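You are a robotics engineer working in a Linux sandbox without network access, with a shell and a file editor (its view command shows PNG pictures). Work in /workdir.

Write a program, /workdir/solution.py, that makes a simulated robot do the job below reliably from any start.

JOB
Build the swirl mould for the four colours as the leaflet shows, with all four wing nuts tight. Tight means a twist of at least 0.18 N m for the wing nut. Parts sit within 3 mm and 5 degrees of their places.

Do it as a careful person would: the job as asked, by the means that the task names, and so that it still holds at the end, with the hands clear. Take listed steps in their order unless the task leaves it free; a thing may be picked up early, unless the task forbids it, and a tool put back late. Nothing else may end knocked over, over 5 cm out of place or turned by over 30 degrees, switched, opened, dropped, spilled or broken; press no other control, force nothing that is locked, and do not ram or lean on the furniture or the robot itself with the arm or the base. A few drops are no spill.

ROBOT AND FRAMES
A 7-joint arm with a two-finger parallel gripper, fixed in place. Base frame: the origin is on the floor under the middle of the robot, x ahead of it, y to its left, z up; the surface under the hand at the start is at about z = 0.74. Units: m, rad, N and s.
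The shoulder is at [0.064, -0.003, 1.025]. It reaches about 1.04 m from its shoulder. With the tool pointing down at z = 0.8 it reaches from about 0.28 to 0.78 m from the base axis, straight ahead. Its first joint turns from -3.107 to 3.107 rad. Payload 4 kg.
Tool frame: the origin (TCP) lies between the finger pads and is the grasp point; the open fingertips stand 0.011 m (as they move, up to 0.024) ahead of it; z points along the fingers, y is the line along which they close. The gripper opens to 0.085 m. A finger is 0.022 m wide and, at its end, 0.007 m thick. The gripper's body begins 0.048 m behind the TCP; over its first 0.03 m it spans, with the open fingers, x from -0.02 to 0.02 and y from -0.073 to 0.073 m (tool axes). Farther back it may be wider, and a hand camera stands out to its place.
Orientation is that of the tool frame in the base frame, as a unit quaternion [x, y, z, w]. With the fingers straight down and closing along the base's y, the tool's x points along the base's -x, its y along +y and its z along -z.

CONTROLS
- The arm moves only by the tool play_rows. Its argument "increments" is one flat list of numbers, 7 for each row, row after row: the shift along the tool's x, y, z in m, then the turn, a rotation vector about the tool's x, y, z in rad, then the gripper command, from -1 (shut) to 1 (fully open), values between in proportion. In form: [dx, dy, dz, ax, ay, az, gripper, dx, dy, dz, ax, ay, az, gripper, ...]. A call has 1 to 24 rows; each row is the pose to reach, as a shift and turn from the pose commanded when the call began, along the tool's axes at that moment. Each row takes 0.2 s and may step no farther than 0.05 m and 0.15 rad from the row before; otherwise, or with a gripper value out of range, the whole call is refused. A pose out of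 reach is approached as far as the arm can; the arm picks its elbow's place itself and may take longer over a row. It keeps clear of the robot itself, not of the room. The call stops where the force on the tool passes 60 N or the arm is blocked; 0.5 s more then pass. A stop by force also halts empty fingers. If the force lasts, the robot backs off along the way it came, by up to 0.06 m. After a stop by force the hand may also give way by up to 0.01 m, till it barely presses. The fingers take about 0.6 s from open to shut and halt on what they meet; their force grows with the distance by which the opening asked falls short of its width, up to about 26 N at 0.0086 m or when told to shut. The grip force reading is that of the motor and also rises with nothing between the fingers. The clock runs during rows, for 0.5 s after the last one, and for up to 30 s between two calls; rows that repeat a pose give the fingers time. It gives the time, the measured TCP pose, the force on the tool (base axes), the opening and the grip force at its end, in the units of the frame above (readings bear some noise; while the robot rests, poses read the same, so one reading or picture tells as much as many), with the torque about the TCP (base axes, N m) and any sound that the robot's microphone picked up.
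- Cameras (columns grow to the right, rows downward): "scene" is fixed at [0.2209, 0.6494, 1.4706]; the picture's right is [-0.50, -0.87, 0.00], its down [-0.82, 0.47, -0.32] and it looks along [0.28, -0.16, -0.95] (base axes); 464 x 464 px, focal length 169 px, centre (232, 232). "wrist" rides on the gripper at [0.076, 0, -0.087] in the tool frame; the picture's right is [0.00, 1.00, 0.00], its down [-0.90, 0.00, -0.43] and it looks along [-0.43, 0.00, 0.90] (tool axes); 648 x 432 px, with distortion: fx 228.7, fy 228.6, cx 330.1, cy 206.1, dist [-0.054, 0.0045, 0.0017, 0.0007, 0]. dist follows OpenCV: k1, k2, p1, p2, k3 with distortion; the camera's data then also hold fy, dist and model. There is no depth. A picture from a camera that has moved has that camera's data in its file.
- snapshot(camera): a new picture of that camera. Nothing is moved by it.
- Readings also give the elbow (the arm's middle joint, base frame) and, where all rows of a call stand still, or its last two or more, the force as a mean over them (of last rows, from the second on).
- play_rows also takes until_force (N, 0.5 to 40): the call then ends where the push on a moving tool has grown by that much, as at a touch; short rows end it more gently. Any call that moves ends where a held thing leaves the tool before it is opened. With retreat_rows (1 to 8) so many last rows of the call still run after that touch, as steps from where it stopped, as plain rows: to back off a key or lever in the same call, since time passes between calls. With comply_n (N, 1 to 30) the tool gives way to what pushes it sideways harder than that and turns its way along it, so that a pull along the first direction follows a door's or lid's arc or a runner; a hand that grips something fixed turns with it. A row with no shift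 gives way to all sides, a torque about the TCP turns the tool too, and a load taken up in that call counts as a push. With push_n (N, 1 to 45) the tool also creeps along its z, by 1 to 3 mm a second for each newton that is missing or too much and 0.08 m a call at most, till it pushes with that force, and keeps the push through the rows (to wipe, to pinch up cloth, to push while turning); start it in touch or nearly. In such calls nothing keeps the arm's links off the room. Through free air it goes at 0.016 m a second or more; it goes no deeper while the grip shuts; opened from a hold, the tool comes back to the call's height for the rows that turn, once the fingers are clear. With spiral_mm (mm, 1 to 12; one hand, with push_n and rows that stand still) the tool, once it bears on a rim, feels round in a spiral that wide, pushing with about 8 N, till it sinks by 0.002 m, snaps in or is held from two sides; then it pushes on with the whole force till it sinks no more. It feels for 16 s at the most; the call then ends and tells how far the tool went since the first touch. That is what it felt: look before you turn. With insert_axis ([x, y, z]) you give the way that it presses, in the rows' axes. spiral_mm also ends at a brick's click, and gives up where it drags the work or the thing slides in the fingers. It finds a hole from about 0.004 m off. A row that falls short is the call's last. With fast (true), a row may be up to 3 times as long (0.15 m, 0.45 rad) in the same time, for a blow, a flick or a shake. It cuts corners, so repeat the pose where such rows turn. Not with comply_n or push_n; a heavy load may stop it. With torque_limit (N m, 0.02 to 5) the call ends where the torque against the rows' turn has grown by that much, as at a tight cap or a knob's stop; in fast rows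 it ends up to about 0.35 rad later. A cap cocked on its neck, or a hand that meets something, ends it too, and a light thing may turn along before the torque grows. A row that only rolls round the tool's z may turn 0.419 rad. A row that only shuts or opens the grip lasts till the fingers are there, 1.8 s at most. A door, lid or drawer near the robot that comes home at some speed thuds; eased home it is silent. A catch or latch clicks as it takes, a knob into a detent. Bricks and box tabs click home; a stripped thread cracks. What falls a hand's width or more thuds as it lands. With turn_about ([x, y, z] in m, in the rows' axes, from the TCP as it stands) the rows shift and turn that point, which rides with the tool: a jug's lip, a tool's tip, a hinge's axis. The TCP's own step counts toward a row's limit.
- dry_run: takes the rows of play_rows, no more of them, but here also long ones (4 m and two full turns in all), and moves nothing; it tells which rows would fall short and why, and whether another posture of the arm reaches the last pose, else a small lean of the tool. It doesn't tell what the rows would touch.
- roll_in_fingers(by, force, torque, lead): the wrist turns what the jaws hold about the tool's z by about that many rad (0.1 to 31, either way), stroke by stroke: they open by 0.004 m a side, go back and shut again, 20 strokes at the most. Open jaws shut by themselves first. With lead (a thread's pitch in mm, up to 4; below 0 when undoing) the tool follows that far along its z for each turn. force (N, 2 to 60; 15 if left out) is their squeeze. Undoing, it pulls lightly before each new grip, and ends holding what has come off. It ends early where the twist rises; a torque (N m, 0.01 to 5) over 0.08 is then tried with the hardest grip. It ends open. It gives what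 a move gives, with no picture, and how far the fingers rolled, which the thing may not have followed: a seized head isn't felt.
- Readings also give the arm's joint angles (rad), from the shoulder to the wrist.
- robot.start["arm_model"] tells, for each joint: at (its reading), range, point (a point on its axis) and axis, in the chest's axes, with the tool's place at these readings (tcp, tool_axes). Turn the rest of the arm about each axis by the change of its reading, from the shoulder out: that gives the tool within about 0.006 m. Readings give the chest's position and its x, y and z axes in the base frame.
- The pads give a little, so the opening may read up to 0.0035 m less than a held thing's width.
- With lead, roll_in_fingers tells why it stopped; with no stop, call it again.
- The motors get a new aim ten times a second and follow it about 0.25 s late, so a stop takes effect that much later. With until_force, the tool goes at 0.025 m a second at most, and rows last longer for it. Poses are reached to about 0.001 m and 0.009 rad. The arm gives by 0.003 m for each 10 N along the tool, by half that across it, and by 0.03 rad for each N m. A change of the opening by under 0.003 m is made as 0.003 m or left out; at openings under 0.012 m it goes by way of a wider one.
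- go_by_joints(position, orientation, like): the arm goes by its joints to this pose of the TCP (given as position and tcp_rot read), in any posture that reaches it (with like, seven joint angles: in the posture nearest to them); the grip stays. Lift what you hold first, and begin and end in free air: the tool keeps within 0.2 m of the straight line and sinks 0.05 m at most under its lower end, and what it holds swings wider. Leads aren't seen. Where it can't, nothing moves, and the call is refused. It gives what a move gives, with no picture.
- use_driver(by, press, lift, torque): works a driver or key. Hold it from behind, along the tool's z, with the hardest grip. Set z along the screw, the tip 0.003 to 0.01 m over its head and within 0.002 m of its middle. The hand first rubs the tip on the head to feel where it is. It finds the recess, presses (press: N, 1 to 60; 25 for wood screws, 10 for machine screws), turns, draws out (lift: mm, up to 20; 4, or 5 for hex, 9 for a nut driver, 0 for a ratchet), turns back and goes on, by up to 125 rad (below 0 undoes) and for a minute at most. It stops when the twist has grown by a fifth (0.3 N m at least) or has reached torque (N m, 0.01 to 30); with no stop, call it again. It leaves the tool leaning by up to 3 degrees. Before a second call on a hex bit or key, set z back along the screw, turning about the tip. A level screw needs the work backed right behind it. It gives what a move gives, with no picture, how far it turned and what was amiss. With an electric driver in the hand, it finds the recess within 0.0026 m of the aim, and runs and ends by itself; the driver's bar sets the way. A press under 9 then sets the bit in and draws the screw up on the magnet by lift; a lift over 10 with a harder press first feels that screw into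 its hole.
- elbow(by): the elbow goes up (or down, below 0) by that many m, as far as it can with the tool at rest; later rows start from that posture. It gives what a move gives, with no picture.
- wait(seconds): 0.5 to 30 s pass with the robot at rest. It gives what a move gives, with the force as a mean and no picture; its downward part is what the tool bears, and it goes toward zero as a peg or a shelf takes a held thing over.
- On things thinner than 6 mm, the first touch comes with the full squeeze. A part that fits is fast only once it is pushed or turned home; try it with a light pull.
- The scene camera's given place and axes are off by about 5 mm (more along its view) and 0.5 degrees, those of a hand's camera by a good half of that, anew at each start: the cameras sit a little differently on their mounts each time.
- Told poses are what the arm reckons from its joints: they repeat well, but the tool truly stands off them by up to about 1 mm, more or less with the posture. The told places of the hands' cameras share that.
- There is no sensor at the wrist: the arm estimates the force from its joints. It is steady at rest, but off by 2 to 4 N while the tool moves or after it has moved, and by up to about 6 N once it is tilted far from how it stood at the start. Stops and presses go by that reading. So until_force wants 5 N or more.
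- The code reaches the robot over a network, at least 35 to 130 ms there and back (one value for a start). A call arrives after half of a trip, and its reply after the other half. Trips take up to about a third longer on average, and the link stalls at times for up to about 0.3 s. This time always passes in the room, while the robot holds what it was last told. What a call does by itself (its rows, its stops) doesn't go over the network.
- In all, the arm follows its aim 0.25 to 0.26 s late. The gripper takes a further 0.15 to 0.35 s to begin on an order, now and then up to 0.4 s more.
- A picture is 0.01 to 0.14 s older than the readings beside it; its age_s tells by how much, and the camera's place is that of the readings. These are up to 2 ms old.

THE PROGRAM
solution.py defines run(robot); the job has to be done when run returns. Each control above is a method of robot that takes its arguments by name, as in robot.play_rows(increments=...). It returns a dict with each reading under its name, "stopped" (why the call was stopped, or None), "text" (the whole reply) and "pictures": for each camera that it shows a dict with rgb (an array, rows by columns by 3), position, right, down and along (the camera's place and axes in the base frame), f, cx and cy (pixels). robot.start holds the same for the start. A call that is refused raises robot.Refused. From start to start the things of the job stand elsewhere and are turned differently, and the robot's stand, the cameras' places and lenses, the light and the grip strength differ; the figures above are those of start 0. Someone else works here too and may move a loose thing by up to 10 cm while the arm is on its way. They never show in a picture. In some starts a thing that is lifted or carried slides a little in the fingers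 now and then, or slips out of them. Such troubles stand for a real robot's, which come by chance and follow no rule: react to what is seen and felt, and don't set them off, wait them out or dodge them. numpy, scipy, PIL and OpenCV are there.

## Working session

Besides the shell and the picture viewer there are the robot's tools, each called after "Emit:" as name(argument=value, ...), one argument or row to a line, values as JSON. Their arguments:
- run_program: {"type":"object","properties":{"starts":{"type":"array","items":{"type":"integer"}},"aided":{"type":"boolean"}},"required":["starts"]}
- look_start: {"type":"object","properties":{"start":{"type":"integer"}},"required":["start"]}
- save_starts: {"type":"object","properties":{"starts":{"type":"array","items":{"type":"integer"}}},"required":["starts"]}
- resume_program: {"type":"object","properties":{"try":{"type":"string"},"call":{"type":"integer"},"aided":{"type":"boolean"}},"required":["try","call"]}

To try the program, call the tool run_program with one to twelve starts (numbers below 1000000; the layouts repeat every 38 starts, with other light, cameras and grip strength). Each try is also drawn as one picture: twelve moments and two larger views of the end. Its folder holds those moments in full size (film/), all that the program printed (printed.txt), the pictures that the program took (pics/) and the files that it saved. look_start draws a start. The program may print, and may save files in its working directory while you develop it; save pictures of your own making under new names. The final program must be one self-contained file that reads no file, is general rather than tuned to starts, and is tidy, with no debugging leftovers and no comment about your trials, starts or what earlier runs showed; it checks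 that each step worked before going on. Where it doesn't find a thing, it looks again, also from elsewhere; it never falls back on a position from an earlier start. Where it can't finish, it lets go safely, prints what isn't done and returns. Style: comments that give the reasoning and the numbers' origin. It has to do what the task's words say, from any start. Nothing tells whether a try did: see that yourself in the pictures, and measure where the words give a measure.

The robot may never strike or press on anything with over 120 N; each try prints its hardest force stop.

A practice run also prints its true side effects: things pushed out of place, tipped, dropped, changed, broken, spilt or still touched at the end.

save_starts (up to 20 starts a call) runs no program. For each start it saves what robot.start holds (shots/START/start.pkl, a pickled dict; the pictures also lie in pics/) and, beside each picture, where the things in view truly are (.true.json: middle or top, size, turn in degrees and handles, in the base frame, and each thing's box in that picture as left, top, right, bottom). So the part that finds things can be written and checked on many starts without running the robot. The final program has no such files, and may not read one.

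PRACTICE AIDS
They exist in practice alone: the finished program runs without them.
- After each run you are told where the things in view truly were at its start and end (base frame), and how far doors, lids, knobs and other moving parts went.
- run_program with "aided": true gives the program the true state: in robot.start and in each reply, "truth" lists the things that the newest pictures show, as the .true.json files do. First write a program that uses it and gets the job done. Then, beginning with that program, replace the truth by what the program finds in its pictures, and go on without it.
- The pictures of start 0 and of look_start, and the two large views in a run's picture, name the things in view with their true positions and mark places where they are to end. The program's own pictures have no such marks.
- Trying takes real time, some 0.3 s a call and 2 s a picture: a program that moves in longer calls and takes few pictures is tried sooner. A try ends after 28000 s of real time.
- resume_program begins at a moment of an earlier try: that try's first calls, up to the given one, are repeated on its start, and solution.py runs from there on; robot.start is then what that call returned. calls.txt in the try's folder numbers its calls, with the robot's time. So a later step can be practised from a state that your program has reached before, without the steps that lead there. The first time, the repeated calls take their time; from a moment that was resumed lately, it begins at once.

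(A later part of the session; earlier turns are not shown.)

```bash
cd /workdir; cat src/50_plan.py
```

```text
# ---------------------------------------------------------------------------
# Planning: what stands where, how a part can be held, and the ways between.
# ---------------------------------------------------------------------------


class Thing:
    def __init__(self, shape, T, seat=None):
        self.shape, self.pose = shape, T
        self.seat = seat  # its place in the base's frame, once it is built in
        self.tight = shape is not NUT
        self.cleared = False  # whether it has been looked to that it is out of the mould's way

    @property
    def boxes(self):
        return placed(self.shape.boxes, self.pose)


ROBOT = np.vstack([box((-100, -15), (125, 210), (700, 1600)), box((-10, 130), (-70, 70), (700, 1100))])  # mast, column
BOARD_HALF = WALL_BOARD.boxes[0, 4, :2]


class World:
    def __init__(self, table):
        self.table = table
        self.things = []
        self.clutter = NO_BOXES  # places that aren't bare, though nothing known stands there
        self.keep_out = NO_BOXES  # no part is set down here

    @property
    def room(self):
        """The table's plane, its ends and back as walls (the room's walls and a cupboard stand there), and the robot."""
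        x, y = TABLE_HALF / MM
        around = np.vstack([box((-x - 300, x), (-y, y), (-100, 0)), box((x, x + 200), (-y, y), (0, 900)),
                            box((-x - 300, x), (y, y + 200), (0, 900)), box((-x, x), (-y - 200, -y), (0, 900))])
        return np.vstack([placed(around, self.table), ROBOT])

    def all_of(self, *shapes):
        return [thing for thing in self.things if not shapes or thing.shape in shapes]

    def loose(self, *shapes):
        return [thing for thing in self.all_of(*shapes) if thing.seat is None]

    def built(self, *shapes):
        return [thing for thing in self.all_of(*shapes) if thing.seat is not None]

    @property
    def base(self):
        return self.all_of(BASE)[0]

    def move_mould(self, T):
        change = T @ inv(self.base.pose)
        for thing in self.built():
            thing.pose = change @ thing.pose

    def boxes(self, *without):
        return np.vstack([NO_BOXES] + [thing.boxes for thing in self.things if thing not in without])

    def touched_by(self, boxes, thing):
        """The other loose parts that these boxes cut into."""
        return [other for other in self.loose(*SEATS) if other is not thing and clearance(boxes, other.boxes) < -2 * MM]

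    def in_the_way(self, thing):
        """What a part that is set down has to keep clear of: all but the boards' own slabs."""
        boards = self.all_of(WALL_BOARD, DIVIDER_BOARD)
        return np.vstack([self.boxes(thing, *boards), self.keep_out, self.clutter] + [board.boxes[1:] for board in boards])

    def obstacles(self, *without):
        """Heights are known better than places, so these are sunk by 2 mm: MARGIN then leaves 1 mm overhead."""
        return placed(np.vstack([self.room, self.boxes(*without)]), shift(z=-2 * MM))

    def headroom(self, boxes, thing):
        """How far boxes can sink before they meet anything but this thing, counted up to 3 mm."""
        below = np.vstack([self.room, self.boxes(thing)])
        return next((far for far in np.arange(-2, 3, 0.25) * MM if clearance(placed(boxes, shift(z=-far)), below) < 0), 3 * MM)

    def ground(self, points, margin):
        """The height of the one flat top, table or board, that lies under all these points, or None."""
        def depth(T, half):
            return (half - np.abs(carry(inv(T), points)[:, :2])).min(1)

        for board in self.all_of(WALL_BOARD, DIVIDER_BOARD):
            inside = depth(board.pose, BOARD_HALF)
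            if inside.max() > -margin:
                return TABLE + BOARD_TOP * MM if inside.min() > margin else None
        return TABLE if depth(self.table, TABLE_HALF).min() > margin else None


MARGIN = 3 * MM
STAND_OFF = 0.06  # the hand looks from this far back before it takes hold
PULL_OUT = 0.035  # more than the deepest holder, 25 mm
CROWDED = 0.04  # nearer to the mould than this, the hand can't lean enough to stand a lying part up
OVERHEAD = TABLE + 0.135  # nothing but the leaflet stands higher than the mould's 114 mm

Grasp = namedtuple("Grasp", "pose width cost")
ACROSS = {"x": turn_z(np.pi / 2), "y": np.eye(4), "z": turn_x(np.pi / 2)}


def grasps(shape, axis, width, contact, bites, cost=0.0, leans=range(-70, 71, 10), aside=(0,), spare=3, skews=(0,)):
    """Holds across one of the part's axes, or so many degrees askew of it.

    The pads' tips pass the contact point by a bite, and it lies aside of their middle (both in mm). A hold has
    to keep some mm of both pads on the part to spare, for what the arm may be off; a short bite costs.
    """
    half, tip = width / 2, fingertip(width * MM) / MM
    sure = [box((spare - 11, 11 - spare), (side * half - 1, side * half + 1), (tip - 34, tip - spare)) for side in (-1, 1)]
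    found = []
    for skew, lean, bite, off, flip in itertools.product(skews, leans, bites, aside, (0, np.pi)):
        T = (pose(np.array(contact) * MM, skew * DEG * UP) @ ACROSS[axis] @ turn_y(np.pi - lean * DEG)
             @ shift(off * MM, 0, (bite - tip) * MM) @ turn_z(flip))
        if max(clearance(placed(pad, T), shape.boxes) for pad in sure) < 0 < clearance(placed(hand((width + 1) * MM), T), shape.boxes):
            found.append(Grasp(T, width * MM, cost + 0.7 * (bites[0] - bite) / (bites[0] - bites[-1] + 2) + abs(off) / 50))
    return found


def half_turn(axis, height):
    return shift(z=height * MM) @ pose(turn=np.pi * np.eye(3)["xyz".index(axis)]) @ shift(z=-height * MM)


AROUND = range(-180, 180, 10)
SIDEWAYS = [side * lean for side in (-1, 1) for lean in range(40, 111, 10)]
# The first hold of each part is the usual one. The others serve where it lies on its side or far off.
GRASPS = {
    WALL: [grasp for x in (0, -20, 20) for grasp in grasps(WALL, "y", 20, (x, 0, 55), (16,), abs(x) / 50)]
    + grasps(WALL, "z", 70, (0, 0, 35), (7, 4, 1, -3, -7), 1, AROUND),
    PIN: grasps(PIN, "y", 10, (0, 0, 95), (5, 2)) + grasps(PIN, "y", 10, (0, 0, 85), (3, 0), 0.5),
    END: grasps(END, "y", 12, (0, 0, 57), (12,)) + grasps(END, "y", 12, (-33, 0, 57), (10,), 0.5)
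    + grasps(END, "y", 12, (33, 0, 57), (10,), 0.5) + grasps(END, "z", 70, (0, 0, 35), (4, 0, -2, -4), 1, AROUND),
    # Held by the tab's edges, a divider shows the camera its face. Lying flat, it offers no more than its 3 mm.
    DIVIDER: grasps(DIVIDER, "x", 38, (TAB_X, 0, 83), (9, 6, 3), 0, range(-110, 111, 10))
    + grasps(DIVIDER, "x", 38, (TAB_X, 0, 83), (0.3,), 1.5, SIDEWAYS, (-11, -5, 0, 5, 11), spare=0),
    COMB: grasps(COMB, "y", 22, (0, 0, 22), (3.5, 1, -2), 0, AROUND)
    + [grasp for x in (-32, 32) for grasp in grasps(COMB, "y", 22, (x, 0, 22), (3.5,), 0.5)]
    + [grasp for x in (-55, 55) for grasp in grasps(COMB, "z", 11, (x, 0, 22.5), (6, 2, -2), 1, AROUND)]
    + grasps(COMB, "z", 28, (0, 0, 14), (6,), 1, AROUND),
    BAR: [grasp for x in (0, -17, 17, -34, 34)
          for grasp in grasps(BAR, "y", 30, (x, 0, 4), (2.5, 0.5, -1.5), abs(x) / 60)],
    # A lying nut's barrel may roll on by 11 degrees, which lowers one wing.
    NUT: grasps(NUT, "x", 34.6, (0, 0, 15), (6, 4.5, 3), 0, AROUND, (0, -6, 6))
    + grasps(NUT, "x", 34.6, (0, 0, 15), (6, 4.5), 0.2, SIDEWAYS, (0, -6, 6), skews=(-11, 11))
    + grasps(NUT, "z", 20.8, (0, 0, 10.4), (5, 2), 1, AROUND)
    + [grasp for y in (-4, 4) for grasp in grasps(NUT, "z", 10.3, (0, y, 5.15), (1.4, 0.4), 1, AROUND, (0, -5, 5))],
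}
# To slide the mould, a wall may also be held beside the comb, and by so little that a finger fits in beside a divider.
HAUL_GRASPS = [grasp for x in (-65, -45, 45, 65) for grasp in grasps(WALL, "y", 20, (x, 0, 65), (4,), 2)]


@functools.cache
def odd_grasps(shape):
    """More holds, for a part that has fallen among other things: all along its edges, and by its faces all round."""
    def along(axis, width, places, bites):
        return [grasp for contact in places for grasp in grasps(shape, axis, width, contact, bites, 2, range(-180, 180, 15), spare=spare)]

    spare = 0.5 if shape is DIVIDER else 2
    if shape is WALL:  # held farther out than this, its weight would turn it in the fingers
        return (along("z", 70, [(x, 0, 35) for x in (-75, -50, -25, 25, 50, 75)], (2, -4))
                + along("y", 20, [(x, 0, 60) for x in (-75, -45, 0, 45, 75)], (3,)))
    if shape is END:
        return (along("z", 70, [(x, 0, 35) for x in (-42, -20, 20, 42)], (3, -2))
                + along("y", 12, [(x, 0, z) for x in (-39, 0, 39) for z in (35, 63)], (4,)))
    if shape is DIVIDER:
        return (along("z", 70, [(x, 0, 35) for x in (-100, -65, -30, 0, 25, 95)], (4, 0.3))
                + along("y", 3, [(TAB_X, 0, 88), (-101, 0, 35), (101, 0, 35)]
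                        + [(x, 0, z) for x in (-101, -50, 0, 50, 101) for z in (7, 63)], (4,)))
    if shape is PIN:
        return along("y", 10, [(0, 0, z) for z in (50, 65, 80)], (3, 0))
    if shape is BAR:
        return (along("y", 30, [(x, 0, 4) for x in (0, 20, 40, 58)], (2.5, -1))
                + along("z", 8, [(x, 9, 4) for x in (0, 30, 57)], (3,)))
    if shape is COMB:
        return (along("y", 22, [(x, 0, z) for x, z in ((20, 22), (40, 22), (58, 22), (31, 7), (10, 7))], (3, 0))
                + along("z", 28, [(x, 0, 14) for x in (-31, 31)], (5, -3)))
    return along("y", 3, [(13, 0, 15)], (4,)) + along("y", 14.6, [(0, 0, 5)], (3, 1))


# Turns that leave a part looking the same.
SAME = {
    WALL: [np.eye(4), half_turn("y", 35)],
    PIN: [turn_z(angle * DEG) @ flip for angle in range(0, 360, 15) for flip in (np.eye(4), half_turn("y", 50))],
    END: [np.eye(4), half_turn("y", 35)],
    DIVIDER: [np.eye(4)],
    COMB: [np.eye(4), turn_z(np.pi)],
    BAR: [np.eye(4)] + [half_turn(axis, 4) for axis in "xyz"],
    NUT: [np.eye(4), turn_z(np.pi)],
}
# Tilts, in degrees about its length, from which a part let go on the table falls upright.
# Comb and nut would tip the other way at some 35 degrees, a bar at 75. A divider can't stand by itself.
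TILTS = {COMB: (0, -16, 16, -22, 22, -27, 27), NUT: (0, -10, 10, -18, 18), BAR: (0, -20, 20, -40, 40, -60, 60), DIVIDER: ()}
# Where one move can't stand a part up, it rests so in between. A flat wall or end can only be taken
# by its edges, one of which it has to stand on; stood on its short side, it can be taken by its faces.
RESTS = {WALL: [turn_y(np.pi / 2), turn_x(np.pi / 2)], END: [turn_y(np.pi / 2), turn_x(np.pi / 2)],
         PIN: [turn_x(np.pi / 2)], COMB: [turn_x(np.pi / 2), turn_x(np.pi)], NUT: [turn_x(np.pi / 2)],
         DIVIDER: [turn_x(np.pi / 2), turn_x(-np.pi / 2)], BAR: []}


def tipped(shape, T, ground):
    """How a part comes to lie that is let go at a tilt."""
    if abs(T[2, 2]) < np.cos((max(TILTS.get(shape) or [0]) + 5) * DEG):
        return T
    return resting(shape, about_middle(shape, T, unit(np.cross(T[:3, 2], UP * T[2, 2])) * np.arccos(min(abs(T[2, 2]), 1))), ground)


def strain(T):
    """How awkward a pose is for the arm: infinite out of reach, and growing near the joints' stops."""
    angles = joints(T)
    if angles is None:
        return np.inf
    nearness = 1 - np.minimum(angles - JOINT_LOW, JOINT_HIGH - angles) / (0.2, 0.2, 1, 0.3, 0.5, 0.3, 0.8)
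    return (np.maximum(nearness, 0) ** 2).sum()


SIGHT = unit(np.array([-0.076, 0, 0.087 + 0.015]))  # from the hand camera to the fingertips, in the tool frame


def effort(tool, rise):
    """Cost of a tool pose that is reached along the fingers and left straight up, or the other way round."""
    cost = strain(tool) if tool[2, 2] < 0.05 else np.inf
    if cost < np.inf:
        cost = max(cost, strain(tool @ shift(z=-STAND_OFF)), strain(moved(tool, rise * UP)))
    slant = math.acos(-tool[2, :3] @ SIGHT)  # a picture from the side tells little of how far off a thing is
    return cost + 2 * (1 + tool[2, 2]) + max(0, slant - 55 * DEG)


def opening_for(tool, width, rise, obstacles):
    """The widest useful opening with which the hand fits in at this pose, or None."""
    def free(opening, poses):
        boxes = hand(opening)
        return all(clearance(placed(boxes, T), obstacles, 2 * MARGIN) >= MARGIN for T in poses)

    if free(width, [moved(tool, far * UP) for far in spaced(0, rise, 0.03)]):
        for spare in (22 * MM, 14 * MM, 8 * MM):
            if free(min(width + spare, WIDEST), [tool @ shift(z=-far) for far in spaced(0, STAND_OFF, 0.02)]):
                return min(width + spare, WIDEST)
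    return None


Stop = namedtuple("Stop", "cost part opening")  # the part's pose where the hand takes or leaves it
Hold = namedtuple("Hold", "grasp take")
Move = namedtuple("Move", "cost grasp take leave")


def look_alikes(shape, poses):
    return (np.array(poses)[:, None] @ np.array(SAME[shape])).reshape(-1, 4, 4)


def best_stop(poses, grasp, rise, obstacles):
    """The cheapest of a part's poses that the hand can serve with this grasp, or None."""
    tools = poses @ grasp.pose
    heights = (tools[:, 2, :3] @ hand_corners(grasp.width).T).min(1) + tools[:, 2, 3]
    options = [(effort(tools[i], rise) + 4 * (1 - np.abs(poses[i, 2, :3]).max()), i) for i in np.nonzero(heights > TABLE)[0]]
    for cost, i in sorted(options):
        opening = opening_for(tools[i], grasp.width, rise, obstacles) if cost < np.inf else None
        if opening:
            return Stop(cost + 30 * (grasp.width + 22 * MM - opening), poses[i], opening)
    return None


def holds_for(shape, T, obstacles, choice=None):
    """All grasps with which a part can be taken from this pose; if there are none, those that just graze something."""
    poses = look_alikes(shape, [T])
    for graze in (0, MARGIN):
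        slim = obstacles.copy()
        slim[:, 4] -= np.minimum(graze * (np.abs(slim[:, :3, 2]) < 0.5), slim[:, 4])
        holds = [Hold(grasp, best_stop(poses, grasp, PULL_OUT, slim)) for grasp in choice or GRASPS[shape]]
        holds = [Hold(grasp, take._replace(cost=take.cost + graze / MM)) for grasp, take in holds if take]
        if holds:
            break
    return holds


def best_move(shape, holds, goals, rise, obstacles):
    """The cheapest way to bring a part to one of the goals with one of these holds, or None."""
    if not goals:
        return None
    goals = look_alikes(shape, goals)
    bounds = [grasp.cost + take.cost + 2 + 2 * (goals[:, 2, :3] @ grasp.pose[:3, 2]).min() for grasp, take in holds]
    best = None
    for i in np.argsort(bounds):
        if best and bounds[i] >= best.cost:
            break
        grasp, take = holds[i]
        leave = best_stop(goals, grasp, rise, obstacles)
        if leave and (not best or grasp.cost + take.cost + leave.cost < best.cost):
            best = Move(grasp.cost + take.cost + leave.cost, grasp, take, leave)
    return best


def free_spots(world, thing, count=12):
    """Places on the table or on a board, within easy reach and with most room around them."""
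    boxes = world.in_the_way(thing)
    probe = box((-1, 1), (-1, 1), (0, 60))
    rated = []
    for radius in np.arange(0.34, 0.74, 0.02):
        for azimuth in heading(world.table[:3, 0]) + np.arange(-1.5, 1.5, 0.02 / radius):
            spot = from_polar(azimuth, radius, TABLE, 0)[:3, 3]
            if azimuth < LEFTMOST and world.ground(spot[None], 0.035):
                rated.append((abs(radius - 0.54) / 5 - clearance(placed(probe, pose(spot)), boxes, 0.08), spot))
    spots = []
    for _, spot in sorted(rated, key=lambda option: option[0]):
        if len(spots) < count and all(np.linalg.norm(spot - other) > 0.07 for other in spots):
            spots.append(spot)
    return spots


def set_down_poses(world, thing, spot, turn):
    """A part's poses on a spot, turned so and then all the way round, where it keeps clear of other things."""
    boxes, poses = world.in_the_way(thing), []
    for yaw in range(0, 360, 15):
        T = turn_z(yaw * DEG) @ turn
        T = moved(T, spot - middle(thing.shape, T))
        height = world.ground(corners(placed(thing.shape.boxes, T)), 0.01)
        if height:
            T = resting(thing.shape, T, height)
            own = placed(thing.shape.boxes, T)
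            if clearance(own, boxes) > 0.012 and clearance(own, world.keep_out[-1:], 0.1) > CROWDED:
                poses.append(T)
    return poses


def on_holders(world, thing):
    """Poses of a divider that lies across its board's holders, where there is room under its tab."""
    poses = [resting(DIVIDER, board.pose @ shift(x * MM, y * MM) @ turn_z(yaw * DEG) @ turn_x(tilt * DEG) @ shift(z=-35 * MM), TABLE + 26 * MM)
             for board in world.all_of(DIVIDER_BOARD)
             for x, y, yaw, tilt in itertools.product((46, 84), (-30, 0, 30), (-90, 90), (-90, 90))]
    others = world.boxes(thing, *world.all_of(DIVIDER_BOARD))
    return [T for T in poses if clearance(placed(DIVIDER.boxes, T), others) > 1.5 * MM]


def best_set_down(world, thing, holds, spots, urgent=False):
    """A move to a free spot that stands the part up or, failing that, rests it so that the next move can stand or fit it.

    If it is urgent that the part leaves its place, any rest will do.
    """
    shape, obstacles = thing.shape, np.vstack([world.obstacles(thing), world.keep_out[-1:]])
    standing = [[T for tilt in TILTS.get(shape, (0,)) for T in set_down_poses(world, thing, spot, turn_x(tilt * DEG))]
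                for spot in spots]
    for goals in standing:
        move = best_move(shape, holds, goals, PULL_OUT, obstacles)
        if move:
            return move
    rests = ((set_down_poses(world, thing, spot, rest), goals) for rest in RESTS[shape] for spot, goals in zip(spots, standing))
    for poses, goals in itertools.chain([(on_holders(world, thing), [])] if shape is DIVIDER else [], rests):
        while move := best_move(shape, holds, poses, PULL_OUT, obstacles):
            then = holds_for(shape, move.leave.part, obstacles)
            if (urgent or best_move(shape, then, goals, PULL_OUT, obstacles)
                    or any(best_fitting(world, thing, then, seat) for seat in open_seats(world, shape))):
                return move
            poses = [T for T in poses if np.any(np.greater(gap(nearest_like(shape, T, move.leave.part), move.leave.part), (0.05, 20 * DEG)))]
    return None


SHOVE_RUN_UP, SHOVE_RISE = 7 * MM, 0.05


def ends_of_shoves(world, thing):
    """How far and which way a part can be slid without meeting anything, and what room it gains by that."""
    def room(T):
        own = placed(shape.boxes, T)
        above = np.vstack([moved_boxes for height in (0.012, 0.04, 0.07) for moved_boxes in [placed(own, shift(z=height))]])
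        return clearance(above, obstacles, 0.06) - max(0, np.hypot(*(middle(shape, T) - SHOULDER)[:2]) - 0.64) / 2

    shape, obstacles = thing.shape, world.obstacles(thing)
    least = min(0, clearance(thing.boxes, obstacles)) - MM
    axes = [heading(axis) for axis in thing.pose[:3, :3].T if abs(axis[2]) < 0.7] + [heading(world.base.pose[:3, 0])]
    for angle in np.unique(np.round([(axis + turn * DEG) % (2 * np.pi) for axis in axes for turn in range(0, 360, 45)], 1)):
        way = turn_z(angle)[:3, 0]
        for length in np.arange(0.005, 0.23, 0.005):
            T = moved(thing.pose, length * way)
            if (clearance(placed(shape.boxes, T), obstacles) < least
                    or np.any(np.abs(carry(inv(world.table), middle(shape, T))[:2]) > TABLE_HALF - 0.08) and way @ world.table[:3, 0] < 0.3):
                break
            if round(length / 0.005) % 5 == 0:
                yield room(resting(shape, T, min(lowest(shape, T), TABLE + PLATE * MM))) - length / 12, way, length


def best_shove(world, thing, random):
    """Tool poses before and after the shut fingers slide a part to where there is more room round it, or None."""
    obstacles, own, centre = world.obstacles(thing), thing.boxes, middle(thing.shape, thing.pose)
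    heights = sorted({TABLE + level * MM + 1.5 * MM for level in (0, BOARD_TOP, PLATE)} | {centre[2] - 1.5 * MM}, key=lambda z: abs(z - centre[2] + 0.003))
    slants = sorted(itertools.product((0, -20, 20, -40, 40), (0, -15, 15, -30, 30), (0, 180)), key=lambda slant: np.hypot(*slant[:2]))
    for _, way, length in sorted(ends_of_shoves(world, thing), key=lambda end: random.normal(0, 0.004) - end[0]):
        for (lean, roll, turn), height in itertools.product(slants, heights):
            T = pose(centre, heading(way) * UP) @ turn_x(roll * DEG) @ turn_y(np.pi - lean * DEG) @ turn_z(turn * DEG) @ shift(z=-fingertip(0))
            T = moved(T, (height - carry(T, hand_corners(0))[:, 2].min()) * UP)
            if joints(T) is None or clearance(placed(hand(0), T), own) > -MM:
                continue
            while (room := clearance(placed(hand(0), T), own)) < SHOVE_RUN_UP - MM:
                T = moved(T, (room - SHOVE_RUN_UP) * way)
            path = [moved(T, far * way) for far in spaced(0, length + SHOVE_RUN_UP, 0.015)]
            if all(joints(P) is not None and clearance(placed(hand(0), P), obstacles, 2 * MARGIN) >= MARGIN
                   for P in path + [moved(end, rise * UP) for end in (T, path[-1]) for rise in (SHOVE_RISE / 2, SHOVE_RISE)]):
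                return T, path[-1]
    return None


def nearest_like(shape, T, other):
    """The look-alike of the pose T that is nearest to the other."""
    return min(look_alikes(shape, [T]), key=lambda like: gap(like, other)[1])


def climb(T, height, radius):
    """Poses from T up to a height, drawn in towards the robot where the reach ends, and at last to the radius."""
    polar = to_polar(T)
    poses = [T]
    for polar[2] in spaced(polar[2], max(height, polar[2]), 0.02)[1:]:
        while joints(from_polar(*polar)) is None and polar[1] > 0.4:
            polar[1] -= 0.005
        poses.append(from_polar(*polar))
    polar[1] = min(polar[1], radius)
    return poses + [from_polar(*polar)]


def route(start, goal, load, obstacles):
    """Rows up, across and down that keep the load (boxes in the tool frame) clear, or None."""
    def room(T):
        return clearance(placed(load, T), obstacles, 0.02)

    def level(T):
        return T[2, 3] + OVERHEAD - corners(placed(load, T))[:, 2].min()

    def fine(poses, least):
        angles = [joints(T, SLACK) for T in poses[1:]]
        return (all(a is not None for a in angles) and np.abs(np.diff(angles, axis=0)).max(initial=0) < 0.7
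                and all(room(T) > least for T in poses))

    # Beside something tall, the hand may have to draw back along its fingers first, or to go round it.
    bulges = np.random.default_rng(0).normal(size=(12, 7)) * (0.1, 0.15, 0, 0.2, 0.3, 0.3, 0.3)
    for bulge, back, extra, radius in itertools.product([0, *bulges], (0, 2), (0, 0.04, 0.09, 0.16), (1, 0.58, 0.46)):
        up, down = ([T @ shift(z=-0.03 * i) for i in range(back)] + climb(T @ shift(z=-0.03 * back), level(T) + extra, radius)
                    for T in (start, goal))
        if fine(up, min(room(start), 0.012) - 2 * MM) and fine(down, min(room(goal), 0.012) - 2 * MM):
            across = [at_height(T, max(T[2, 3], level(T))) for T in arc(up[-1], down[-1], bulge)]
            if fine(across, min(room(up[-1]), room(down[-1])) - 5 * MM):
                # The arm lags and would cut the corners, so it gets a row to catch up at each.
                return rows_along(up) + [up[-1]] + rows_along(across) + [down[-1]] + rows_along(down[::-1])
    return None
```

```bash
cd /workdir; cat src/65_stock.py src/70_hands.py
```

```text
# ---------------------------------------------------------------------------
# Taking stock: from a round of pictures to the things on the table.
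# ---------------------------------------------------------------------------

SEEN = 0.5  # share of its edges that a thing shows when it is where the fit has it


def find_table(pictures, wood):
    """The pose of the table's top, with x pointing away from the robot: where its outline takes in the most wood."""
    survey = Survey(pictures, wood, shift(*SHOULDER[:2]), (1.5, 1.5), 5 * MM)
    share = survey.layer("wood", TABLE)
    gain = np.float32((share > 0.6) - 0.05 * (share < 0.2))
    centre = len(gain) // 2

    def best_place(yaw):
        turned = cv2.warpAffine(gain, cv2.getRotationMatrix2D((centre, centre), -yaw, 1), gain.shape)
        means = cv2.blur(turned, np.rint(2 * TABLE_HALF[::-1] / survey.cell).astype(int), borderType=cv2.BORDER_CONSTANT)[centre:]
        ahead, aside = np.unravel_index(means.argmax(), means.shape)
        return means.max(), survey.area @ turn_z(yaw * DEG) @ shift(ahead * survey.cell, (aside - centre) * survey.cell, TABLE)

    wooden, T = max(map(best_place, np.arange(-180, 180, 0.5)), key=lambda place: place[0])
    if wooden < 0.15:
        raise Trouble("the table is not in sight")
    return T


def table_survey(world, pictures, wood):
    return Survey(pictures, wood, world.table, TABLE_HALF - (5 * MM, 40 * MM), 3 * MM).confine()


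def joined(things, T):
    """Several things as one shape with its origin at T."""
    whole = Shape("mould", "something", 6)
    for thing in things:
        local = inv(T) @ thing.pose
        edges, faces = thing.shape.edges @ local[:3, :3].T, thing.shape.faces @ local[:3, :3].T
        edges[:, 0] += local[:3, 3]
        faces[:, 0] += local[:3, 3]
        whole.edges, whole.faces = np.vstack([whole.edges, edges]), np.vstack([whole.faces, faces])
        whole.radii = np.append(whole.radii, thing.shape.radii)
        whole.boxes = whole.cores = np.vstack([whole.cores, placed(thing.shape.cores, local)])
    return whole


def account_for(survey, things):
    for shape in {thing.shape for thing in things}:
        boxes = np.vstack([thing.boxes for thing in things if thing.shape is shape])
        if shape is LEAFLET:  # its pictures have the colours of all the parts, and its sheet curls
            boxes[:, 4] += 8 * MM
            survey.cover(boxes)
        else:
            survey.cover(boxes, "steel" if shape is WALL else shape.tint)  # in the shade, white is as dark as steel


def find_mould(survey, world):
    """Finds the base, or the mould as far as it is built."""
    built = world.built()
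    shape = joined(built, world.base.pose) if len(built) > 1 else BASE
    found = find(survey, shape, KINDS[BASE], world.boxes(*built), [thing.pose for thing in world.all_of(BASE)])
    if not found:
        raise Trouble("the mould is not in sight")
    if not built:
        world.things.append(Thing(BASE, found[0], np.eye(4)))
    world.move_mould(min(found[0], found[0] @ turn_z(np.pi), key=lambda T: gap(T, world.base.pose)[1]))


def find_board(survey, world, shape, parts, hints):
    """The boards look alike, either way round. The parts in its holders, on the +x half, tell which is which."""
    def evidence(T):
        places = [carry(inv(T), thing.pose[:3, 3]) for thing in world.loose(*parts)]
        return (sum(0 < x < BOARD_HALF[0] and abs(y) < BOARD_HALF[1] for x, y, _ in places)
                + sum(farthest(shape, T, hint) < 0.03 for hint in hints))

    slabs = find(survey, shape, BOARDS, world.boxes(), hints)
    if slabs:
        world.things.append(Thing(shape, max((T @ turn_z(turn) for T in slabs for turn in (0, np.pi)), key=evidence)))
        survey.cover(world.things[-1].boxes)


def take_stock(world, pictures, wood, held):
    """Finds everything anew. Only what is built in or in the hand is remembered."""
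    survey = table_survey(world, pictures, wood)
    before = {shape: [thing.pose for thing in world.loose(shape)] for shape in (*KINDS, WALL_BOARD, DIVIDER_BOARD)}
    world.things = world.built()
    for shape, kind in KINDS.items():
        missing = kind.count - len(world.built(shape)) - (held is not None and held.shape is shape)
        if shape is BASE:
            find_mould(survey, world)
        elif missing:
            poses = find(survey, shape, kind._replace(count=missing), world.boxes(), before[shape])
            world.things += [Thing(shape, T) for T in poses]
        account_for(survey, world.built() if shape is BASE else world.loose(shape))
    for shape, parts in ((DIVIDER_BOARD, [DIVIDER]), (WALL_BOARD, [END, PIN])):
        find_board(survey, world, shape, parts, before[shape])
    # Now that it is known what hides what, each fit is worth doing again.
    for thing in world.loose(*SEATS):
        again = fit(thing.shape, thing.pose, pictures, world.boxes(thing), KINDS[thing.shape].spread, search=0)
        thing.pose = settled(thing.shape, again.pose)
    # What is left over is the cloth, or a part that wasn't recognised. The boards' rims are too thin to count.
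    survey.cover(world.boxes(*world.all_of(WALL_BOARD, DIVIDER_BOARD)))
    odd = survey.layer("something", TABLE + 5 * MM) > 0.65
    spots = survey.floor[cv2.erode(odd.astype(np.uint8), np.ones((3, 3))) > 0]
    spots = np.unique(np.rint(spots / 0.02), axis=0) * 0.02 + TABLE * UP
    world.clutter = np.vstack([NO_BOXES] + [placed(box((-12, 12), (-12, 12), (0, 30)), pose(spot)) for spot in spots])
    world.things += [held] if held else []


def fit_seated(world, thing, pictures):
    """Fits a part within the play of its seat. A nut on its stud may stand at any turn and height."""
    seat, others = world.base.pose @ thing.seat, world.boxes(thing)
    if thing.shape is not NUT:
        return fit(thing.shape, nearest_like(thing.shape, seat, thing.pose), pictures, others, spread(0.7, 0.05, 0.05, 0.4), search=4)
    return max((fit(NUT, seat @ pose(z * MM * UP, spin * DEG * UP), pictures, others, spread(0.5, 2, 1, 10), search=5)
                for z in (0, 3, 6) for spin in range(0, 180, 20)), key=lambda one: one.support)


def find_again(world, thing, pictures, wood):
    """Finds one loose part in close pictures, whichever way it lies."""
    shape, others = thing.shape, world.boxes(thing)
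    reach = np.ptp(corners(shape.boxes), axis=0).max() / 2 + 0.025
    survey = Survey(pictures, wood, pose(middle(shape, thing.pose)), (reach, reach), shape.step / 2 * MM)
    account_for(survey, [other for other in world.all_of(*KINDS) if other is not thing])
    found = find(survey, shape, KINDS[shape]._replace(count=1), others, [thing.pose])
    if not found or any(clearance(placed(shape.boxes, found[0]), other.boxes) < -2 * MM
                        for other in world.loose(shape) if other is not thing):
        raise Trouble(f"the {shape.name} is not where it was")
    T = settled(shape, fit(shape, found[0], pictures, others, KINDS[shape].spread, search=3).pose)
    thing.pose = right_way_round(shape, T, pictures, others)


# ---------------------------------------------------------------------------
# Handling: look, take, carry, slide home, screw down.
# ---------------------------------------------------------------------------

TOUCH = 7  # N; the force reading is off by up to 4 N on the move
CREEP = 8 * MM  # rows this short end gently at a touch
HUB, PAST_WINGS = 14.6 * MM, 46 * MM  # openings: on a nut's barrel, and clear of its wings at any turn
TWIST = 0.45  # N m; 0.18 is asked for, and the reading's noise is about 0.07
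WOBBLE = {DIVIDER: 0.8, NUT: 5}  # degrees; the pads don't square up what they hold by edges 3 mm wide
ROLL_STEP = 0.2  # faster rolls make the arm swing its elbow


class Hands:
    def __init__(self, robot):
        self.robot = robot
        self.arm = Arm(robot)
        self.mount = inv(self.arm.tcp) @ camera_place(robot.start["pictures"]["wrist"])
        self.world = None
        self.held = self.grasp = None
        self.grip = self.taken = None  # the held thing's pose in the tool frame: as last seen, and as taken
        self.retried = False  # whether the held part has had its second chance
        self.release = WIDEST  # the opening that there is room for where the hand last went in
        self.among_things = False  # whether the fingers may be round something
        self.doubt = None  # a shape and a seat, while it isn't known whether the part went in

    def look(self):
        data = self.robot.snapshot(camera="wrist")["pictures"]["wrist"]
        if self.held:
            self.held.pose = self.arm.tcp @ self.grip
        return Picture(data, self.arm.tcp, self.arm.opening, self.mount)

    def load(self, opening):
        """Boxes of the hand and of what it holds, in the tool frame."""
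        return np.vstack([placed(self.held.shape.boxes, self.grip), hand(self.grasp.width)]) if self.held else hand(opening)

    def follow(self, rows, jaws=None):
        """A move through free air, which has to arrive."""
        def short():
            return np.any(np.greater(gap(self.arm.tcp, rows[-1]), (4 * MM, 2 * DEG)))

        # After a long way the arm may still lag when the call ends.
        stopped = self.arm.play(rows, jaws) or short() and self.arm.play(rows[-1:] * 3)
        if stopped or short():
            self.arm.aim = self.arm.aim if stopped else self.arm.tcp
            raise Trouble(f"the arm did not get where it should ({stopped or 'it fell short'})")
        self.arm.sync()

    def go(self, target, jaws=None, step=ROW_SHIFT):
        self.follow(rows_along([self.arm.aim, target], step), jaws)

    def travel(self, goal, jaws=None):
        rows = route(self.arm.aim, goal, self.load(max(self.arm.jaws, jaws or 0)), self.world.obstacles(self.held))
        if not rows:
            raise Trouble("there is no clear way")
        self.follow(rows, jaws)
        if abs(self.arm.reply["joint angles"][2]) > 0.35:  # rolling swings the elbow out, but plans have it straight up
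            self.arm.call(self.robot.elbow, by=0.2)

    def locate(self, thing, picture):
        """One picture tells little of depth, so the thing keeps its height and tilt."""
        found = fit(thing.shape, thing.pose, [picture], self.world.boxes(thing), spread(2, 0.2, 0.2, 2), search=8)
        if found.support < SEEN:
            raise Trouble(f"the {thing.shape.name} is not where it was")
        thing.pose = found.pose

    def holding(self):
        return -2.2 * MM < self.arm.opening - self.grasp.width < 2.2 * MM

    def locate_held(self, picture):
        """A held part sits as it was taken, unless the picture agrees better with its having slid or swung."""
        shape, others, tool = self.held.shape, self.world.boxes(self.held), picture.tool
        # It can move only in the plane of the pads, and its weight draws it down.
        frame = tool @ shift(z=fingertip(picture.opening) - 8 * MM) @ turn_y(np.arctan2(-tool[2, 0], -tool[2, 2]))
        wobble = WOBBLE.get(shape, 0.4) * DEG

        def attempt(side, down, turn, search, swing=0):
            start = frame @ turn_y(swing * DEG) @ inv(frame) @ tool @ self.taken
            play = [side * MM, 0.3 * MM, down * MM, wobble, wobble + turn * DEG, wobble]
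            return fit(shape, start, [picture], others, play, frame, search)

        found, slid = attempt(0.6, 0.6, 0, 4), attempt(1.2, 4, 1.6, 14)
        if slid.support < SEEN:
            swung = max((attempt(2, 4, 3, 14, swing) for swing in range(-90, 91, 6)), key=lambda one: one.support * (one.count > 30))
            slid = swung if swung.support > SEEN + 0.1 else slid
        if slid.support > found.support + 0.06:
            found, self.taken = slid, inv(tool) @ slid.pose
        if found.support < SEEN or not self.holding():
            raise Trouble(f"the {shape.name} has moved in the fingers")
        self.held.pose, self.grip = found.pose, inv(tool) @ found.pose

    def locate_mould(self, pictures, parts=()):
        """Fits the mould as a whole, which may have been nudged, then each of these parts within its play."""
        world = self.world
        built = world.built()
        whole, others = joined(built, world.base.pose), world.boxes(*built)
        T = pose((*world.base.pose[:2, 3], TABLE), heading(world.base.pose[:3, 0]) * UP)
        found = fit(whole, T, pictures, others, spread(2, 0.4, 0.05, 1))
        nudged = fit(whole, T, pictures, others, spread(7, 0.4, 0.05, 3), search=24)
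        found = nudged if nudged.support > found.support + 0.03 else found
        if found.support < SEEN:
            raise Trouble("the mould is not where it was")
        world.move_mould(found.pose)
        for thing in parts:
            found = fit_seated(world, thing, pictures)
            if found.support > SEEN and found.count > 15:
                thing.pose = found.pose

    def confirm(self, thing, pictures):
        """Sees to it that a part is in its seat. If it doesn't show there, it no longer counts as built in."""
        self.locate_mould(pictures, self.world.built(WALL, PIN, END))
        found = fit_seated(self.world, thing, pictures)
        if found.support < SEEN:
            self.world.things.remove(thing)
            self.doubt = thing.shape, thing.seat
            raise Trouble(f"the {thing.shape.name} does not show in its seat")
        thing.pose = found.pose

    def reach_in(self, tool, what):
        self.among_things = True
        self.go(tool @ shift(z=-0.035))
        if self.arm.go(tool, step=CREEP, until_force=TOUCH) and gap(self.arm.tcp, tool)[0] > 2.5 * MM:
            raise Trouble(f"the fingers met something on their way to the {what.name}")

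    def take(self, thing, move):
        thing.pose, self.grasp, self.release = move.take.part, move.grasp, move.take.opening
        self.travel(thing.pose @ move.grasp.pose @ shift(z=-STAND_OFF), self.release)
        self.locate(thing, self.look())
        tool = thing.pose @ move.grasp.pose
        self.reach_in(tool, thing.shape)
        above = self.world.headroom(placed(hand(move.grasp.width), tool), thing)
        if above < 2.5 * MM:
            # The hand's height is uncertain by much of so low a hold, so the nearly shut fingers feel for the ground.
            self.arm.set_jaws(move.grasp.width + 7 * MM)
            advance = fingertip(move.grasp.width) - fingertip(self.arm.opening)
            self.arm.go(moved(tool, -(above + advance + 4 * MM) * UP), step=CREEP / 2, until_force=TOUCH)
            self.arm.go(moved(self.arm.tcp, advance * -tool[2, 2] * UP))
        self.arm.set_jaws(0)
        if not self.holding():
            raise Trouble(f"the fingers missed the {thing.shape.name}")
        # The pads square the part up; along them it stays where the arm found it.
        off = inv(self.arm.tcp) @ tool
        self.held, self.retried = thing, False
        self.grip = self.taken = pose(off[:3, 3] * (1, 0, 1), rotvec(off) * (0, 1, 0)) @ inv(move.grasp.pose)

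    def lift(self, height):
        self.go(moved(self.arm.aim, height * UP), step=0.015)

    def let_go(self, opening):
        if self.held:
            self.held.pose, self.held = self.arm.tcp @ self.grip, None
        self.release = opening
        self.arm.set_jaws(opening)
        self.go(self.arm.aim @ shift(z=-STAND_OFF), step=0.02)
        self.among_things = False

    def sink(self, height, pushes=1):
        """Lowers the held part's origin to a height, pushing on past so many touches. Returns how far it stays above."""
        for _ in range(pushes):
            above = (self.arm.tcp @ self.grip)[2, 3] - height
            self.arm.go(moved(self.arm.aim, -(above + 1.5 * MM) * UP), step=CREEP, until_force=TOUCH)
            if not self.holding():
                raise Trouble(f"the {self.held.shape.name} slipped out of the fingers")
            above = (self.arm.tcp @ self.grip)[2, 3] - height
            if above < 2 * MM:
                break
        return above

    def set_down(self, leave):
        thing = self.held
        self.travel(moved(leave.part, PULL_OUT * UP) @ inv(self.grip))
        self.locate_held(self.look())
        self.go(moved(leave.part, 0.01 * UP) @ inv(self.grip))
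        if self.sink(leave.part[2, 3]) > 4 * MM:
            raise Trouble(f"something lies where the {thing.shape.name} was to be set down")
        self.let_go(leave.opening)
        thing.pose = tipped(thing.shape, thing.pose, lowest(thing.shape, leave.part))

    def shove(self, thing, start, end):
        """Slides a part along with the shut fingers."""
        self.travel(moved(start, SHOVE_RISE * UP), 0)
        self.release = 0
        if self.arm.go(start, step=CREEP, until_force=TOUCH) and gap(self.arm.tcp, start)[0] > 4 * MM:
            raise Trouble(f"the fingers met something on their way to the {thing.shape.name}")
        self.arm.go(moved(self.arm.aim, end[:3, 3] - start[:3, 3]), step=CREEP, until_force=TOUCH)
        way = (self.arm.tcp - start)[:3, 3] * (1, 1, 0)
        thing.pose = moved(thing.pose, way - SHOVE_RUN_UP * unit(way))
        self.go(moved(self.arm.aim, -3 * MM * unit(way)))
        self.lift(SHOVE_RISE)

    def line_up(self, seat, same, nudge):
        """Brings the held part over its seat. Both show in the same picture, so the camera's errors cancel."""
        shape = self.held.shape
        guides = self.world.built(GUIDES[shape][0]) if shape in GUIDES else []
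        for _ in range(4):
            picture = self.look()
            self.locate_held(picture)
            self.locate_mould([picture], guides)
            home = moved(lined_up(self.world, shape, seat), nudge)
            target = moved(home, (ENTRY[shape] + HOVER) * UP) @ same
            far, angle = gap(self.held.pose, target)
            if angle > 0.5 * DEG:
                self.go(target @ inv(self.grip))
                continue
            # The arm aims in steps of half a degree. What is left of the turn is evened out about the part's foot.
            foot = inv(same)[:3, 3]
            offset = carry(target, foot) - carry(self.held.pose, foot)
            if np.hypot(*offset[:2]) > 0.5 * MM or offset[2] < -3 * MM:
                self.go(moved(self.arm.aim, self.arm.tcp[:3, 3] + offset - self.arm.aim[:3, 3]))
            if far < 3 * MM:
                break
        return home @ same

    def slide_in(self, seat, leave):
        """Lines the held part up and lowers it into its seat. Where it catches, it tries a little aside."""
        shape = self.held.shape
        short = lowest(shape, leave.part) - lowest(shape, self.world.base.pose @ seat)
        same = inv(self.world.base.pose @ seat) @ moved(leave.part, -short * UP)
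        depth = ENTRY[shape] - short
        self.doubt = shape, seat
        self.travel(moved(leave.part, (depth + HOVER + 0.015) * UP) @ inv(self.grip))
        for x, y in [(0, 0), (0, 0), (1, 0), (-1, 0), (0, 1), (0, -1)]:
            home = self.line_up(seat, same, self.world.base.pose[:3, :3] @ (x, y, 0) * 0.9 * MM)
            entry = home[2, 3] + ENTRY[shape]
            # A long part that catches at one end turns in the fingers without any force to speak of, so each stage is looked at.
            if all(self.sink(entry - stage, pushes) < min(stage / 2, 6 * MM) and self.steady() for stage, pushes in ((7 * MM, 1), (depth, 3))):
                return
            self.lift(entry + HOVER - (self.arm.tcp @ self.grip)[2, 3])
        raise Trouble(f"the {shape.name} does not go in")

    def steady(self):
        """Whether no corner of the held part has been pushed up in the fingers. Sideways, its guides may well move it."""
        before = self.arm.tcp @ self.grip
        self.locate_held(self.look())
        return (corners(self.held.boxes) - corners(placed(self.held.shape.boxes, before)))[:, 2].max() < 3 * MM

    def roll_to(self, T, roll, deeper=0.0, **options):
        """Rolls the tool, which stands at T but for its roll. Returns why it stopped early, or None."""
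        start = to_polar(self.arm.aim)[3]
        shares = spaced(0, 1, ROLL_STEP / max(abs(roll - start), ROLL_STEP))[1:]
        azimuth, radius, height = to_polar(T)[:3]
        return self.arm.play([from_polar(azimuth, radius, height - share * deeper, start + share * (roll - start))
                              for share in shares], **options)

    def screw_down(self, nut):
        """Turns a nut in half turns, till it has twice in a row resisted with the twist asked.

        The jaws shut on the barrel, so that the wings lie between the pads and can't slip past them.
        Clockwise is towards a smaller roll.
        """
        self.release = PAST_WINGS
        centre = self.world.base.pose @ nut.seat
        azimuth, radius = to_polar(centre)[:2]
        self.travel(from_polar(azimuth, radius, centre[2, 3] + 0.09, self.stroke_start(heading(nut.pose[:3, 0]) - azimuth)), PAST_WINGS)
        self.confirm(nut, [self.look()])
        azimuth, radius = to_polar(nut.pose)[:2]
        tool = from_polar(azimuth, radius, centre[2, 3] + 3.5 * MM + fingertip(HUB), self.stroke_start(heading(nut.pose[:3, 0]) - azimuth))
        self.roll_to(self.arm.aim, to_polar(tool)[3])
        self.reach_in(tool, NUT)
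        turned, stops = 0.0, 0
        while stops < 2:
            self.arm.set_jaws(0)
            if abs(self.arm.opening - HUB) > 3 * MM or turned > 9 * 2 * np.pi:
                raise Trouble("the nut does not turn down")
            start = to_polar(self.arm.tcp)[3]
            stopped = self.roll_to(tool, -np.pi / 2, 0.8 * MM, torque_limit=TWIST)
            if stopped and "torque" not in stopped:
                raise Trouble(f"turning the nut ended early ({stopped})")
            end = to_polar(self.arm.tcp)[3]
            turned += start - end
            # The wings lag by up to 30 degrees before they meet the pads, and the arm gives about as much again.
            stops = 0 if not stopped else stops + 1 if start - end < 90 * DEG else 1
            self.arm.aim = self.arm.tcp if stopped else self.arm.aim
            self.arm.set_jaws(PAST_WINGS)
            if stops < 2:
                self.roll_to(tool, self.stroke_start(end + (25 * DEG if stopped else 0)))
        self.let_go(PAST_WINGS)
        self.confirm(nut, [self.look()])
        if nut.pose[2, 3] > centre[2, 3] + 2.5 * MM:
            raise Trouble("the nut has jammed above the bar")
        nut.tight = True

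    @staticmethod
    def stroke_start(roll):
        """The roll, or the one half a turn on, that leaves at least 70 degrees to turn."""
        return (roll + 20 * DEG) % np.pi - 20 * DEG
```

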